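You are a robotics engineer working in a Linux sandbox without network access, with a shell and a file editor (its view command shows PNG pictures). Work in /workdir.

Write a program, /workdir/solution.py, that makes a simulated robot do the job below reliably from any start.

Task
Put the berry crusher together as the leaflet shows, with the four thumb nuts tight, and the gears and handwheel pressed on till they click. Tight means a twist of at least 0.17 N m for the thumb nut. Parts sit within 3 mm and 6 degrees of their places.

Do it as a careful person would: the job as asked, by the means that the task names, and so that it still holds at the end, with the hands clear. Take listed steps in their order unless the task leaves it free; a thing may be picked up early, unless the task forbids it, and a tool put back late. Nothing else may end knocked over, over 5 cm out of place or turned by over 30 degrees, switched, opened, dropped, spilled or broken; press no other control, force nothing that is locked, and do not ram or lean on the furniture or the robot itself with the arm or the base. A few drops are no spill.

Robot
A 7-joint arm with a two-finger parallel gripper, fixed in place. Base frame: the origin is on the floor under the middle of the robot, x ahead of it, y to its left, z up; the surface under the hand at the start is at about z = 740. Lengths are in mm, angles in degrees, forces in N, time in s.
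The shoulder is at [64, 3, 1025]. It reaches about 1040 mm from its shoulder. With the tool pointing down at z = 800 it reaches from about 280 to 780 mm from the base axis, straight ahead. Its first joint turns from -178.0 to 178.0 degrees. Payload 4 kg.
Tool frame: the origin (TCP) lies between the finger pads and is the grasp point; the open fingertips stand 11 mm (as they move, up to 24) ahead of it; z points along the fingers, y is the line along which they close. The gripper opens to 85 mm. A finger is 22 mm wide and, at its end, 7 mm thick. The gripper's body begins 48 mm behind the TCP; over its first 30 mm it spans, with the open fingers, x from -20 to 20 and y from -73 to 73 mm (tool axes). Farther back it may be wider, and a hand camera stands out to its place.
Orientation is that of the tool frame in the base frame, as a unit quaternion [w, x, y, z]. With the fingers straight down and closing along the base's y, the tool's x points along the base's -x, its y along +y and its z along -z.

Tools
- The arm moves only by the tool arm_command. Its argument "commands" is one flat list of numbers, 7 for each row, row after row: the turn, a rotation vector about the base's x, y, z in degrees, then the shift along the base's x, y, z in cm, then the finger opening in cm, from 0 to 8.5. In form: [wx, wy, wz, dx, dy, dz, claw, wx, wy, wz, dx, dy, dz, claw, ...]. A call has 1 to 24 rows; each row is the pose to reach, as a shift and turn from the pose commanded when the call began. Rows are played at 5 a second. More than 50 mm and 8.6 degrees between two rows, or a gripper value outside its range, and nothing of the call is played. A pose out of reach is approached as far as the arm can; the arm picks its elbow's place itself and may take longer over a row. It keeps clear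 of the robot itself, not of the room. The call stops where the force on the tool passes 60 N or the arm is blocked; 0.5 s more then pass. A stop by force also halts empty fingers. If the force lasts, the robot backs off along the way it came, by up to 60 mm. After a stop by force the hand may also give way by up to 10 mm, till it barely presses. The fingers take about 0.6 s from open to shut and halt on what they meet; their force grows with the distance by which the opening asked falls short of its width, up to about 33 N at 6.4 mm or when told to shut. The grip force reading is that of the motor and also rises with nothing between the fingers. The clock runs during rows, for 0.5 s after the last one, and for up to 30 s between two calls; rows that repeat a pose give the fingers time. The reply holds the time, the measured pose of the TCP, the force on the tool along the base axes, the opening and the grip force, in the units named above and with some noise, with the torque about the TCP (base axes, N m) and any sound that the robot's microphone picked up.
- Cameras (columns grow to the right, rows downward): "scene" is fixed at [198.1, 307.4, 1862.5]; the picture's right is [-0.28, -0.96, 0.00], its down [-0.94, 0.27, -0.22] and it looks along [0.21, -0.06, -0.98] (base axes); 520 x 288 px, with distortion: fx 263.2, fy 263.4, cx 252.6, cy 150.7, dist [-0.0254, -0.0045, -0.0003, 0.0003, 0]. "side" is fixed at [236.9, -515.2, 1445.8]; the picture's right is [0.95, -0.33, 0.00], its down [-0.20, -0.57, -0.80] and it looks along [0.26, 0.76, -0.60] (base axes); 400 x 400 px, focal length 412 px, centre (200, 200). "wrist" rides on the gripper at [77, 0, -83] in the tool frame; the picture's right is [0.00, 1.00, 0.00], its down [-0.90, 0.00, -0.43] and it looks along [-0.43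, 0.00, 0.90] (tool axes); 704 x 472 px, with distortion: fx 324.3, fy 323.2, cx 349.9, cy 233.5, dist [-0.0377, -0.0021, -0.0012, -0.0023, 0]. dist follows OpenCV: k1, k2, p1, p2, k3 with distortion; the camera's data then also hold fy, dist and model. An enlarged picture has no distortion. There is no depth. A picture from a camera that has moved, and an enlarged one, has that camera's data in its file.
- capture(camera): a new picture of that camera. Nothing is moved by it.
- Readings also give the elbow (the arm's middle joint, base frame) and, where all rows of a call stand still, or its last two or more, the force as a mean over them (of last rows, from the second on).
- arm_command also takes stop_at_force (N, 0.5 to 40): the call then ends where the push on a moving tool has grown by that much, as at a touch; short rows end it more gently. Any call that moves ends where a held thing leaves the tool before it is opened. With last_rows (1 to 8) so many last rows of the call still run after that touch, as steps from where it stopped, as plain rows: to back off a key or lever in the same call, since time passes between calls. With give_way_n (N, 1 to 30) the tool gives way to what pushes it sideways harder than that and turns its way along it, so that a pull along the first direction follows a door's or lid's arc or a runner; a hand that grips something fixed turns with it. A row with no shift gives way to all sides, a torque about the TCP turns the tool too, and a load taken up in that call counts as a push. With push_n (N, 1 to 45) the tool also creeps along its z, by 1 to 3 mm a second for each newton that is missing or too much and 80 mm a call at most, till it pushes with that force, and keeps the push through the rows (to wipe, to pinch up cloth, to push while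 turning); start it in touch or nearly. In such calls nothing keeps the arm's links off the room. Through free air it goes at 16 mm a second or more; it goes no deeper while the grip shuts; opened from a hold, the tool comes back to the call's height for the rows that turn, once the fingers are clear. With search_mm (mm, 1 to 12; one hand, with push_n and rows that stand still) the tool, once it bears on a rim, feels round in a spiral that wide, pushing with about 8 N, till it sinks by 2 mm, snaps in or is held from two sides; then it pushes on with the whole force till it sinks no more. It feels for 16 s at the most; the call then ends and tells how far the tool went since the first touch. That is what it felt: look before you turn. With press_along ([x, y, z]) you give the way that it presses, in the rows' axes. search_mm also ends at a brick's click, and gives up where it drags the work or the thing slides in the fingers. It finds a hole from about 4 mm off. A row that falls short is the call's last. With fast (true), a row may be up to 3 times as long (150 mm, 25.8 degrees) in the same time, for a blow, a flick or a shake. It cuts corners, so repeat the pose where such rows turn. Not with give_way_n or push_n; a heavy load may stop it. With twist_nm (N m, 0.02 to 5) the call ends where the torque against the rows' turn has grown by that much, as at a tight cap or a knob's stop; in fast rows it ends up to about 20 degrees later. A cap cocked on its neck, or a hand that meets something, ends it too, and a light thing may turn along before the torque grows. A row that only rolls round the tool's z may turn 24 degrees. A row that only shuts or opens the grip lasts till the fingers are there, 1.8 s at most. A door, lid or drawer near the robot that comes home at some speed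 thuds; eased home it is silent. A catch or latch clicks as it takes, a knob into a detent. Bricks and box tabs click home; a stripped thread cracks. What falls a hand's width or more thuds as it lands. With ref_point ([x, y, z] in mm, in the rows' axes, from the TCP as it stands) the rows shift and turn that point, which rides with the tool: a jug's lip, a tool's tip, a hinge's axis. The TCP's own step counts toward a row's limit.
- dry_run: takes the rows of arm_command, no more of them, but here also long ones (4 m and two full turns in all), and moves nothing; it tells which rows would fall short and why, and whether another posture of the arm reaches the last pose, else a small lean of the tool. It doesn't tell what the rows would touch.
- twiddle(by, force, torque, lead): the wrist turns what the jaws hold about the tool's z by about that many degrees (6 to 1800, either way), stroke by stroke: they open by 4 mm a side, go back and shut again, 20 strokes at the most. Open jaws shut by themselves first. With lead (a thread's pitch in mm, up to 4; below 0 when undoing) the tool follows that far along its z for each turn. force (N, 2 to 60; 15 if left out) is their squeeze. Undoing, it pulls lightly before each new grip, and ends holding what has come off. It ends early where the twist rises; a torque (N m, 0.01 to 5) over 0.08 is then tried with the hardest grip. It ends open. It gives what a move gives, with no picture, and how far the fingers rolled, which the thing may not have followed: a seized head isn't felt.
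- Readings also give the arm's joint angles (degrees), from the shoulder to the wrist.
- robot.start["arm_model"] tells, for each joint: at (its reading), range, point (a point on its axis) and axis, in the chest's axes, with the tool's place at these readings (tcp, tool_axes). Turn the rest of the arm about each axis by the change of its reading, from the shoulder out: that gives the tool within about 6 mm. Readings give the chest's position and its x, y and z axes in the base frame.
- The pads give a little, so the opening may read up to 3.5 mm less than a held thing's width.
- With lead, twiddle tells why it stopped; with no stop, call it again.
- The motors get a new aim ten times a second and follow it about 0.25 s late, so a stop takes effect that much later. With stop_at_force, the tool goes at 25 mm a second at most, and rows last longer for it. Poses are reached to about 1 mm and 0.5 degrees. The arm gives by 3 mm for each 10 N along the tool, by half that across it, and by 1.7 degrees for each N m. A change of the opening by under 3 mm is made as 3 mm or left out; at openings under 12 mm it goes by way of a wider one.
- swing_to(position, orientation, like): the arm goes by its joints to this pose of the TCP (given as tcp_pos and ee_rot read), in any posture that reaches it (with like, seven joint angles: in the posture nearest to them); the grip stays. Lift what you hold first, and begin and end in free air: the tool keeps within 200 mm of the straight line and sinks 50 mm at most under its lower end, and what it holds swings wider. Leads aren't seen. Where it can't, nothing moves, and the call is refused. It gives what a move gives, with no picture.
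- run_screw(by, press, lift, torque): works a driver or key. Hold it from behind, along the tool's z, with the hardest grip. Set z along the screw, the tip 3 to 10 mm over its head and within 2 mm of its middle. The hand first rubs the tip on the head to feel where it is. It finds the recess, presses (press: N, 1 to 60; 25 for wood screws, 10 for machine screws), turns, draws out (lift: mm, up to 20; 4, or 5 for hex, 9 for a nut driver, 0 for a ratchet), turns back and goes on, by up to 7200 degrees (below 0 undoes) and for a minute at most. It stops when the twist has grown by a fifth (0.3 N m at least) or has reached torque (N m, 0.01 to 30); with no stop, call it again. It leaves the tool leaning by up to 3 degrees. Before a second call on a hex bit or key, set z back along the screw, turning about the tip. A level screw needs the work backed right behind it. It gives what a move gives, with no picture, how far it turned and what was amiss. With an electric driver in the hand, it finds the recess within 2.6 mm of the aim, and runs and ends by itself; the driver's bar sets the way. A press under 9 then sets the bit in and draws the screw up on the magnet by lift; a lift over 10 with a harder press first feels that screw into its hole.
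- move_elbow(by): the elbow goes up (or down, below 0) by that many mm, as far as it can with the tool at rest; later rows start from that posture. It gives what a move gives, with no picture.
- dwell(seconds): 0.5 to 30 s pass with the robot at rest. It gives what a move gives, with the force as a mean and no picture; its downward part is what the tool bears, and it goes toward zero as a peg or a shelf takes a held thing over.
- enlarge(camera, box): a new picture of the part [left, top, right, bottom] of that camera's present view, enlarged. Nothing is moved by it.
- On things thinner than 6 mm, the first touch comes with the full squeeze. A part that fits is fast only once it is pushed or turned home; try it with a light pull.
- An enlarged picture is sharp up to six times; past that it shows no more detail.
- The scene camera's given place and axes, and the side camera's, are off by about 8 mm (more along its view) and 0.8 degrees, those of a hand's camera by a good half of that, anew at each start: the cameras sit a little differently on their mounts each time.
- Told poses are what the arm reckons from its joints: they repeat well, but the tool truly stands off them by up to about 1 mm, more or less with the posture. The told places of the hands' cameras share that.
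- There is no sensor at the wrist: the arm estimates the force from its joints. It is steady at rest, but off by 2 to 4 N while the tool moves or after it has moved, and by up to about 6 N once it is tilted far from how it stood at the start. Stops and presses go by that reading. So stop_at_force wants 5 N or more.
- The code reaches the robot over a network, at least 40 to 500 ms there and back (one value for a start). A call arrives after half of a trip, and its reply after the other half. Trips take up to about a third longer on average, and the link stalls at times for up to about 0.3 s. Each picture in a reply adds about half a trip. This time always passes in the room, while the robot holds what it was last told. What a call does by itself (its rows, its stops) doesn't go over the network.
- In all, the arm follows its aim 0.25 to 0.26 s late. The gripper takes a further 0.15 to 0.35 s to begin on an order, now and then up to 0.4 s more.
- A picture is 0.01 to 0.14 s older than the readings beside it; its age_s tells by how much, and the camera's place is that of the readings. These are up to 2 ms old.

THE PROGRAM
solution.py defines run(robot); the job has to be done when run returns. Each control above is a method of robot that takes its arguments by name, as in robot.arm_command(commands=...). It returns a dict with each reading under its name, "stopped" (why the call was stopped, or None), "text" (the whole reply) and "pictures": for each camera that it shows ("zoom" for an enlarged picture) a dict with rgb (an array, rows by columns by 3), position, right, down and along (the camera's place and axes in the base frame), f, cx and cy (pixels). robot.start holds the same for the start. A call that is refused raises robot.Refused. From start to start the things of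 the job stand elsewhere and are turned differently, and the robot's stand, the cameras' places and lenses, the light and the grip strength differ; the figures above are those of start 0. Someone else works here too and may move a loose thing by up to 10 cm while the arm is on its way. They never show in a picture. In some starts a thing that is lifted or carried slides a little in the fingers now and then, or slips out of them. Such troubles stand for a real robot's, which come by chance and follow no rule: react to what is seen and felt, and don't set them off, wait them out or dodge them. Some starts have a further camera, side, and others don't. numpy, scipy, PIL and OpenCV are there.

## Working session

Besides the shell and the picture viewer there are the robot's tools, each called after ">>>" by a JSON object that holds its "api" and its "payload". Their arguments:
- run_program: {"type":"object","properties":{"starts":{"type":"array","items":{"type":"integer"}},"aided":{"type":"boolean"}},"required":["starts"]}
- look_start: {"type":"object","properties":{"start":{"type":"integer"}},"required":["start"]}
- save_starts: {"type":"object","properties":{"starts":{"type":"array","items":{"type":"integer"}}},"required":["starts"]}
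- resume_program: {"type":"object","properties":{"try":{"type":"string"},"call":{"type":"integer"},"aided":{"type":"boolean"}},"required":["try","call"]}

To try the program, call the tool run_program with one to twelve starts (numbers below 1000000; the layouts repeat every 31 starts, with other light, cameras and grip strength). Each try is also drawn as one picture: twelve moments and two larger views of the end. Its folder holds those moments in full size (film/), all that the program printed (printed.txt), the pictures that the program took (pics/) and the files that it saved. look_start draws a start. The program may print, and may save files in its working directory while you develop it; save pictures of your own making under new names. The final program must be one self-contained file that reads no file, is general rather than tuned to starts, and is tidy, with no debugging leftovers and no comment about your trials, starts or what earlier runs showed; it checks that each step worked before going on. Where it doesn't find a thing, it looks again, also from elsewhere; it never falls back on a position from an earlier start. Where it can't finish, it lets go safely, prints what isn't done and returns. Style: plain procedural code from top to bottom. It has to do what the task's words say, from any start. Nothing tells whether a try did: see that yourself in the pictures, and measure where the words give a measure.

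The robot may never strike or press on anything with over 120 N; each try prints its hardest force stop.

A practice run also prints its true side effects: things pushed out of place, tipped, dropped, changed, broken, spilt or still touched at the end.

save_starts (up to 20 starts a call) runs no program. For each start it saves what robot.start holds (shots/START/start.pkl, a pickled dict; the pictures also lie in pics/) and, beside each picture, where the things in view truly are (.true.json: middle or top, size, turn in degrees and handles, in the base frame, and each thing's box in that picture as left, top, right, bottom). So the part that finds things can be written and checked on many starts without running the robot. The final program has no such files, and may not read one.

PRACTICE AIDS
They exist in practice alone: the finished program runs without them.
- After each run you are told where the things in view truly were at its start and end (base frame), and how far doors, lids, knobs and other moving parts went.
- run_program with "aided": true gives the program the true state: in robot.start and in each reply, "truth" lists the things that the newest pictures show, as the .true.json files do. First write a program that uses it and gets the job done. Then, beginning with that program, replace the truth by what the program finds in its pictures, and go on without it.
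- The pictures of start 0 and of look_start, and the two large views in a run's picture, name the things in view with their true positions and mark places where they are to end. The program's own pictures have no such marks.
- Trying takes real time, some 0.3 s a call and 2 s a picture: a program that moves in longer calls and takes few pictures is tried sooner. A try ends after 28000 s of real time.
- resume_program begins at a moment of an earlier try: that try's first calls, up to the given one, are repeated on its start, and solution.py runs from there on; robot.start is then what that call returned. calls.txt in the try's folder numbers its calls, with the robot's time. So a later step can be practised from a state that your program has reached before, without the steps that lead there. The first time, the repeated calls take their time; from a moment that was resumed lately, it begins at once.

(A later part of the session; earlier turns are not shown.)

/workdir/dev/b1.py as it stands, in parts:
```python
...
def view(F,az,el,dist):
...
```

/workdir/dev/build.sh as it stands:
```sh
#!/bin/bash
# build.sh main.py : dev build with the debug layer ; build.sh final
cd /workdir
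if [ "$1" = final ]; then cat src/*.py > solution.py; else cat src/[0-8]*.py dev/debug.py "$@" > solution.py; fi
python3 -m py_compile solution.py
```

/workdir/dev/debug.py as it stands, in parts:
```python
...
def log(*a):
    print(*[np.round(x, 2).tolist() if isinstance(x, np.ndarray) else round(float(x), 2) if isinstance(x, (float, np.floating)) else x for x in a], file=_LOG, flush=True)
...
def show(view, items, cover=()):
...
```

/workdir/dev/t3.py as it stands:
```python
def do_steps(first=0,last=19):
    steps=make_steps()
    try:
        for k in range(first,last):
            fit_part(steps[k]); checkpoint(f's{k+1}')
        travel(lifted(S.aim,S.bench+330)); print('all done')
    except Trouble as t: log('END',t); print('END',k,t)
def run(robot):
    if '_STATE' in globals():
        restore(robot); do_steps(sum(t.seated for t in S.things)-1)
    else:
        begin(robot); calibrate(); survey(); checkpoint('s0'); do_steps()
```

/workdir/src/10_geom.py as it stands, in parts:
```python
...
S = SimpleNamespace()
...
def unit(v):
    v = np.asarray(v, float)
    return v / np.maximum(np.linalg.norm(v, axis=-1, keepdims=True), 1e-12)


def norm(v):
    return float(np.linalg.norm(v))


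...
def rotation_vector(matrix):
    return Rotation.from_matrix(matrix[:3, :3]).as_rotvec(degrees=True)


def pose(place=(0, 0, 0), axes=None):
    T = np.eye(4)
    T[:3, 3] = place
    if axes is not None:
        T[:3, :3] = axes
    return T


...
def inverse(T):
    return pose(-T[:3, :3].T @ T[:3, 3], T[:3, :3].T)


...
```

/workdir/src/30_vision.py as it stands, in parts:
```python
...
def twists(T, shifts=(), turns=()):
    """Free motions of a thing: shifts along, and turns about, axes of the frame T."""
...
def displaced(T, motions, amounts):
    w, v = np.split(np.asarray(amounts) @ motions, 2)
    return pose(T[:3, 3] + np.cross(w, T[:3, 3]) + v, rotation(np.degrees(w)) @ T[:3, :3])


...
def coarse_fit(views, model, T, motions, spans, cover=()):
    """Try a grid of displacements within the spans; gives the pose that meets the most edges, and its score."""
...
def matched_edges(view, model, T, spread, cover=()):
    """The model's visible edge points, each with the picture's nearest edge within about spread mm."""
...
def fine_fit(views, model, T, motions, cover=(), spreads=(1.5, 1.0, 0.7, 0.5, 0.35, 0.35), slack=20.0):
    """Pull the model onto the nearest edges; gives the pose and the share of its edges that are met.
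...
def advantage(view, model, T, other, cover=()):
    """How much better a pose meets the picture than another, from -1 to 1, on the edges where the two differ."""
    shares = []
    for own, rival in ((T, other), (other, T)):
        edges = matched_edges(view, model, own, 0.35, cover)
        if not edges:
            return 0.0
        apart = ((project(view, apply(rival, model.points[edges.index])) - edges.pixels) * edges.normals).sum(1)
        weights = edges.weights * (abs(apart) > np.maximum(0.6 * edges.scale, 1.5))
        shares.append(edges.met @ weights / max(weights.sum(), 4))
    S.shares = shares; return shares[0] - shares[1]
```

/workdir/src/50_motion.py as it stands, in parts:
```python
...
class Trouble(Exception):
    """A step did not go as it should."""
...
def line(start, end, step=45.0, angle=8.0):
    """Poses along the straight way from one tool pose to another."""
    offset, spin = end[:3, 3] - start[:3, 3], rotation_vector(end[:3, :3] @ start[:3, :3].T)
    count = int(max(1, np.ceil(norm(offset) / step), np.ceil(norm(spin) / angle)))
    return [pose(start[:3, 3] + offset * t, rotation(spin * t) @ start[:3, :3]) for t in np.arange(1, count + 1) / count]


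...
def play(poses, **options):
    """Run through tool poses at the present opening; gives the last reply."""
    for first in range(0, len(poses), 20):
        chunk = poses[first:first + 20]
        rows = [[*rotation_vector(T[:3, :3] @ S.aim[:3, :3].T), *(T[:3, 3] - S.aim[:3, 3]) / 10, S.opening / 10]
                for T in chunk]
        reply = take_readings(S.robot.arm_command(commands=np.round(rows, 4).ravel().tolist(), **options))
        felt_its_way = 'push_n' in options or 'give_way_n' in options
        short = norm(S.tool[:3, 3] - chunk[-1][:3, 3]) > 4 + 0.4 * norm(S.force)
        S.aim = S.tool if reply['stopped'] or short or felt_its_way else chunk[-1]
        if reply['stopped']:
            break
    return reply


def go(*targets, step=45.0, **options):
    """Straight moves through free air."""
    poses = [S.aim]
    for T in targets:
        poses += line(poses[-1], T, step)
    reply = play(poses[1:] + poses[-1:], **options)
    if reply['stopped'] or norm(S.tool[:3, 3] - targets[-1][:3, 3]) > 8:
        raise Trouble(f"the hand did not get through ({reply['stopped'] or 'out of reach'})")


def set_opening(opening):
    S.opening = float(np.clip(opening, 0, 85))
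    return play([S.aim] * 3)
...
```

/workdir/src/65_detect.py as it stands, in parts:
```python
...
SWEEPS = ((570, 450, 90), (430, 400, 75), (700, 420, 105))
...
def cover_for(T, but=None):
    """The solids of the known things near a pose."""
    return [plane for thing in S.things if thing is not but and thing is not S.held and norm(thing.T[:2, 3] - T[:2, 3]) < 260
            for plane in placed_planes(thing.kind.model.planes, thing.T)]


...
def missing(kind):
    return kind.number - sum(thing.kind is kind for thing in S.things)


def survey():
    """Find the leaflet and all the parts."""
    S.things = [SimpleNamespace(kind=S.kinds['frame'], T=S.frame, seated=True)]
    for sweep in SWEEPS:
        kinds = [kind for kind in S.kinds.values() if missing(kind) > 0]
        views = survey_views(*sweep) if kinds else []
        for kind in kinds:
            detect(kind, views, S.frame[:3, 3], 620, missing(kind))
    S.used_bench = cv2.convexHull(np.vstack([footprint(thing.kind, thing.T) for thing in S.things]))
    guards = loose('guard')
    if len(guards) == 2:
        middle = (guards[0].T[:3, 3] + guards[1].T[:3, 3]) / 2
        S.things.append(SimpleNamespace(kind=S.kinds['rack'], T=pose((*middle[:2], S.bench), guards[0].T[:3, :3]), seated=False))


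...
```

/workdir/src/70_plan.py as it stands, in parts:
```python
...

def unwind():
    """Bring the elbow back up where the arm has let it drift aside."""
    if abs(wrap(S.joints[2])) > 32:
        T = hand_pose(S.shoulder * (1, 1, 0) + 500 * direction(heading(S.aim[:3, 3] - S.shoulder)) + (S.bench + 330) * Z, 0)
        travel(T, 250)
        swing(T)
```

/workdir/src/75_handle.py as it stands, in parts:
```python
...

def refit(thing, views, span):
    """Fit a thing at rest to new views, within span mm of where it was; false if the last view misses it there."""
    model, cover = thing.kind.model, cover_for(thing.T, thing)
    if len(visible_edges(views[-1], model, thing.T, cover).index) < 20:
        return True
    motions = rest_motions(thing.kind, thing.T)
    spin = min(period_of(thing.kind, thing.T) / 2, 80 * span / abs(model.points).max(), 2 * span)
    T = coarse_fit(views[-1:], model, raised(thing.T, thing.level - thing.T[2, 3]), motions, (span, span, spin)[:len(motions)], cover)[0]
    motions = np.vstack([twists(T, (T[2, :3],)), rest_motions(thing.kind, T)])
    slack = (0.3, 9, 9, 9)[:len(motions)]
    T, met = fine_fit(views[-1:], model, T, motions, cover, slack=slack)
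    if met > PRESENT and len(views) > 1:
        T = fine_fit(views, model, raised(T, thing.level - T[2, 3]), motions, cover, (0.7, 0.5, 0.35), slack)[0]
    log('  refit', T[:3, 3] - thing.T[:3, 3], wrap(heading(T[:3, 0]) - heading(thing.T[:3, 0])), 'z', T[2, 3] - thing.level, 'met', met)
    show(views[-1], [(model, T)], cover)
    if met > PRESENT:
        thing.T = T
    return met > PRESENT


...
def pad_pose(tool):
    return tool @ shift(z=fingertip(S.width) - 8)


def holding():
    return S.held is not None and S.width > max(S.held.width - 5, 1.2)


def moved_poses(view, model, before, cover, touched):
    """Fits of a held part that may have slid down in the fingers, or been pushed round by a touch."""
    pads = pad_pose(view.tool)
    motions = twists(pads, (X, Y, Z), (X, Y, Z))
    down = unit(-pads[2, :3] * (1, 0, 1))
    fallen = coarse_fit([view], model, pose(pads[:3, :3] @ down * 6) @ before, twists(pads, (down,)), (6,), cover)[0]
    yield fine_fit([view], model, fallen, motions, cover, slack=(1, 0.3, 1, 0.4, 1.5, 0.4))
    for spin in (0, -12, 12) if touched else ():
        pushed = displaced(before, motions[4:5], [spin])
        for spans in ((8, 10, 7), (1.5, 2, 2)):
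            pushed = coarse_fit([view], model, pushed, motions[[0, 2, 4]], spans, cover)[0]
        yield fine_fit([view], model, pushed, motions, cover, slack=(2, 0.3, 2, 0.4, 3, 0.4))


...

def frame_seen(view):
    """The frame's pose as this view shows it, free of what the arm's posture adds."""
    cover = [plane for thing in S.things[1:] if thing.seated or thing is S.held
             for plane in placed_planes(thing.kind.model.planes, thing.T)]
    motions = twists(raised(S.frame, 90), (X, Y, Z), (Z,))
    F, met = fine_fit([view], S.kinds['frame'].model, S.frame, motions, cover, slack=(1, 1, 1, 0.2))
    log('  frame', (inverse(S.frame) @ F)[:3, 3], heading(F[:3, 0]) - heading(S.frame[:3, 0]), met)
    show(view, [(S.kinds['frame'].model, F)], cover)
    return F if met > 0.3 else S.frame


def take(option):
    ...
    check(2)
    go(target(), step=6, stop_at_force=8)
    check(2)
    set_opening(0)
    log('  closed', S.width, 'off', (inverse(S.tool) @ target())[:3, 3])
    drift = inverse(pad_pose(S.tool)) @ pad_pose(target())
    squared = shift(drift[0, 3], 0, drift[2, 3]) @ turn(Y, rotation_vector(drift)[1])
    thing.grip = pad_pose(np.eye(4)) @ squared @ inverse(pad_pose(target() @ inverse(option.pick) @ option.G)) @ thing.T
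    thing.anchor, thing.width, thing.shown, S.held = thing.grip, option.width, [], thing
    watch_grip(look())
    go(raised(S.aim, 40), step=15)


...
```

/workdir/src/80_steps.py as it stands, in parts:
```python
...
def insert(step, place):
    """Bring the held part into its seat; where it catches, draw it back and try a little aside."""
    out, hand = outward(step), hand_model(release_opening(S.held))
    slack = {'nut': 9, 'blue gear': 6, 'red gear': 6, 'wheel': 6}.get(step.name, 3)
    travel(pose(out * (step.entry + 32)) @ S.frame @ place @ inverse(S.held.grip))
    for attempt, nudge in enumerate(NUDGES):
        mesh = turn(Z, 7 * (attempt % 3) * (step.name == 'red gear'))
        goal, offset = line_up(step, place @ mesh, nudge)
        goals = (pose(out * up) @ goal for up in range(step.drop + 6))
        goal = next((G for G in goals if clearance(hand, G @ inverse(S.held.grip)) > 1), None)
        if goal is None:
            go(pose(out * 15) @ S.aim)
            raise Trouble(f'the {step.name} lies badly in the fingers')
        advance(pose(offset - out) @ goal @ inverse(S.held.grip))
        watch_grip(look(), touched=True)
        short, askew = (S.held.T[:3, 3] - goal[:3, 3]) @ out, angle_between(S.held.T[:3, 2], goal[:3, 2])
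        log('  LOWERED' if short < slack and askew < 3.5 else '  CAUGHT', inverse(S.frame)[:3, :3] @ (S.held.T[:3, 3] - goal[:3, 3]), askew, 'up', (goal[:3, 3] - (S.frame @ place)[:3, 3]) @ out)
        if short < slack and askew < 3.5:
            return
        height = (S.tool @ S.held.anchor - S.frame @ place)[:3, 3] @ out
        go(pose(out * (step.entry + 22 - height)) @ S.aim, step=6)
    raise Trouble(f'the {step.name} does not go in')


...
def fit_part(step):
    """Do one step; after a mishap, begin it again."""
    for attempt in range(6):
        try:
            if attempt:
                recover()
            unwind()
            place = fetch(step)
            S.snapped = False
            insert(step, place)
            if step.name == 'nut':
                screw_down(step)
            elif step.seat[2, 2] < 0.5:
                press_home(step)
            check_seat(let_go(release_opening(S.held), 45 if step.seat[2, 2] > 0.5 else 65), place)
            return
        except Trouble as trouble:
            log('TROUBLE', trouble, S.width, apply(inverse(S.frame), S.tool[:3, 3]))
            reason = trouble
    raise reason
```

View /tmp/a.png

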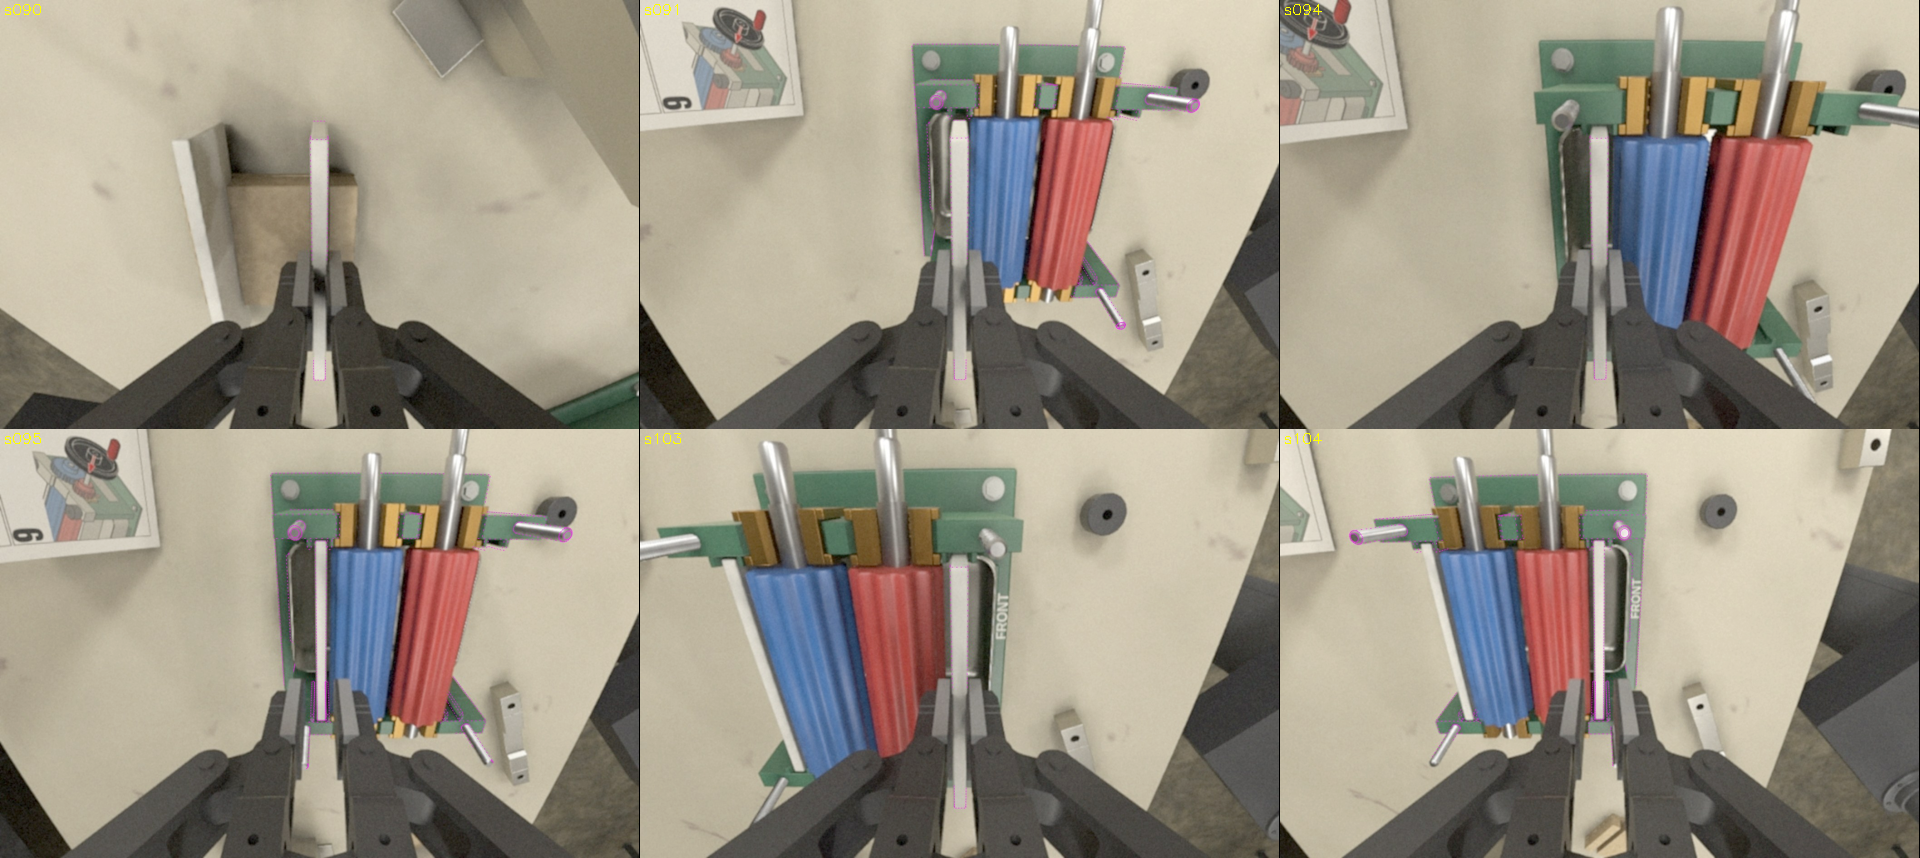

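```bash
cd /workdir && python3 - <<'E'
p='/workdir/src/30_vision.py'; s=open(p).read()
s=s.replace("    S.shares = shares; return shares[0] - shares[1]","    return shares[0] - shares[1]")
open(p,'w').write(s)

p='/workdir/src/75_handle.py'; s=open(p).read()
a=s.index('def moved_poses'); b=s.index('def frame_seen')
s=s[:a]+'''def other_grips(view, model, cover, touched):
    """Fits of the held part as it lay before, slid down, or pushed round by a touch; each with the lead that it needs."""
    pads, before = pad_pose(view.tool), view.tool @ S.held.anchors[-1]
    motions = twists(pads, (X, Y, Z), (X, Y, Z))
    for anchor in S.held.anchors[:-1][:3]:
        yield *fine_fit([view], model, view.tool @ anchor, motions, cover, slack=FIRM_GRIP), 0.03
    down = unit(-pads[2, :3] * (1, 0, 1))
    fallen = coarse_fit([view], model, pose(pads[:3, :3] @ down * 6) @ before, twists(pads, (down,)), (6,), cover)[0]
    yield *fine_fit([view], model, fallen, motions, cover, slack=(1, 0.3, 1, 0.4, 1.5, 0.4)), 0.05
    for spin in (0, -12, 12, -25, 25) if touched else ():
        pushed = displaced(before, motions[4:5], [spin])
        for spans in ((8, 10, 7), (1.5, 2, 2)):
            pushed = coarse_fit([view], model, pushed, motions[[0, 2, 4]], spans, cover)[0]
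        yield *fine_fit([view], model, pushed, motions, cover, slack=(2, 0.3, 2, 0.4, 3, 0.4)), 0.12


def watch_grip(view, touched=False):
    """Measure how the held part lies in the fingers. Only edges that showed before can tell that it has moved."""
    thing, pads = S.held, pad_pose(view.tool)
    if not holding():
        raise Trouble(f'the {thing.kind.name} is not in the fingers')
    model, before = thing.kind.model, view.tool @ thing.anchors[-1]
    cover, motions = cover_for(before), twists(pads, (X, Y, Z), (X, Y, Z))
    T, met = fine_fit([view], model, before, motions, cover, slack=FIRM_GRIP)
    if thing.shown:
        known = SimpleNamespace(**{**vars(model), 'weights': model.weights * np.mean(thing.shown, 0) ** 2})
        kept, met = fine_fit([view], known, before, motions, cover, (0.5, 0.35), FIRM_GRIP)
        rivals = [(rival_met - lead, rival_met, rival) for rival, rival_met, lead in other_grips(view, known, cover, touched or met < 0.5)
                  if rival_met - lead > met and advantage(view, known, rival, kept, cover) > 0.3]
        if rivals:
            log('    moved', met, [r[1] for r in rivals])
            _, met, T = max(rivals, key=lambda entry: entry[0])
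            thing.anchors.append(inverse(view.tool) @ T)
    D = inverse(pads) @ T @ inverse(before) @ pads; log('  grip', D[:3, 3].round(1), rotation_vector(D).round(1), met)
    show(view, [(model, T)], cover)
    edges = matched_edges(view, model, T, 0.35, cover)
    if edges and len(edges.index) >= 20:
        if met < 0.3:
            raise Trouble(f'the {thing.kind.name} is not in the fingers as it should be')
        thing.shown.append(np.mean(thing.shown, 0) if thing.shown else np.zeros(len(model.points)))
        thing.shown[-1][edges.index] = edges.met
    thing.T, thing.grip = T, inverse(view.tool) @ T


'''+s[b:]
s=s.replace("thing.anchor, thing.width, thing.shown, S.held = thing.grip, option.width, [], thing","thing.anchors, thing.width, thing.shown, S.held = [thing.grip], option.width, [], thing")
s=s.replace("def refit(thing","FIRM_GRIP = (0.4, 0.3, 0.4, 0.4, 0.5, 0.4)\n\n\ndef refit(thing",1)
open(p,'w').write(s)

p='/workdir/src/50_motion.py'; s=open(p).read()
s=s.replace('''        felt_its_way = 'push_n' in options or 'give_way_n' in options
        short = norm(S.tool[:3, 3] - chunk[-1][:3, 3]) > 4 + 0.4 * norm(S.force)
        S.aim = S.tool if reply['stopped'] or short or felt_its_way else chunk[-1]
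        if reply['stopped']:
            break
''','''        cut_short = reply['stopped'] or 'out of reach' in reply['text']
        S.aim = S.tool if cut_short else chunk[-1]
        if cut_short:
            break
''')
s=s.replace('''    reply = play(poses[1:] + poses[-1:], **options)
    if reply['stopped'] or norm(S.tool[:3, 3] - targets[-1][:3, 3]) > 8:
''','''    reply = play(poses[1:] + poses[-1:], **options)
    if not reply['stopped'] and 3 < norm(S.tool[:3, 3] - targets[-1][:3, 3]) < 40:
        log('   resync', S.tool[:3, 3] - targets[-1][:3, 3], S.force)
        S.aim = S.tool
        reply = play(line(S.aim, targets[-1], step) + [targets[-1]], **options)
    if reply['stopped'] or norm(S.tool[:3, 3] - targets[-1][:3, 3]) > 8:
''')
open(p,'w').write(s)

p='/workdir/src/80_steps.py'; s=open(p).read()
s=s.replace("            unwind()\n","").replace("S.held.anchor -","S.held.anchors[0] -")
s=s.replace("""            reason = trouble
""","""            reason = trouble
            if 'was found' in str(trouble):
                break
""")
open(p,'w').write(s)
p='/workdir/src/70_plan.py'; s=open(p).read()
s=s[:s.index('def unwind')]
open(p,'w').write(s)
E
grep -h "commanded pose" runs/01[2-8]*/log.txt | sed 's/^ *>> [0-9]* //; s/[0-9.]\+/N/g' | sort | uniq -c | sort -rn | head; grep -h "out of reach" runs/01[2-8]*/log.txt | sed 's/^ *>> [0-9]* //; s/[0-9.]\+/N/g' | sort | uniq -c | sort -rn | head -5
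```

```text
     29 arm_command stopped in row N: the force on the tool changed by as much as was asked; the commanded pose now lies on the row's line, as far along as the tool got
      1 stopped in row N: the force on the tool changed by as much as was asked; the commanded pose now lies on the row's line, as far along as the tool got
      1 arm_command heard: thud / stopped in row N: the held thing left the tool; the commanded pose is now the measured one
      1 arm_command heard: snap / stopped in row N: the force on the tool changed by as much as was asked; the commanded pose now lies on the row's line, as far along as the tool got
      1 TROUBLE the hand did not get through (stopped in row N: the held thing left the tool; the commanded pose is now the measured one) N [-N, -N, N]
     14 arm_command out of reach, approached as far as the arm can: row N (row N: joint N at its end (N is at the shoulder); short by N mm and N degrees)
      2 TROUBLE the hand did not get through (out of reach) N [N, -N, N]
      1 arm_command out of reach, approached as far as the arm can: row N (row N: the arm would meet the robot's body; short by N mm and N degrees)
      1 arm_command out of reach, approached as far as the arm can: row N (row N: joint N, N at its end (N is at the shoulder); short by N mm and N degrees)
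      1 END the hand did not get through (out of reach)
```

```bash
cd /workdir && sed -i "s/    if not reply\['stopped'\] and 3 < norm/    if not options and not reply['stopped'] and 3 < norm/" src/50_motion.py && sed -i "s/if 'was found' in str(trouble):/if 'was found' in str(trouble) or 'on its seat' in str(trouble) or 'no room' in str(trouble):/" src/80_steps.py && sed -i 's/    for sweep in SWEEPS:\n        if missing(kind):/XX/' src/65_detect.py && python3 - <<'E'
p='/workdir/src/65_detect.py'; s=open(p).read()
s=s.replace("""    for sweep in SWEEPS:
        if missing(kind):""","""    for sweep in SWEEPS[:1]:
        if missing(kind):""")
open(p,'w').write(s)
E
dev/build.sh dev/t3.py
```

```text
(no output)
```

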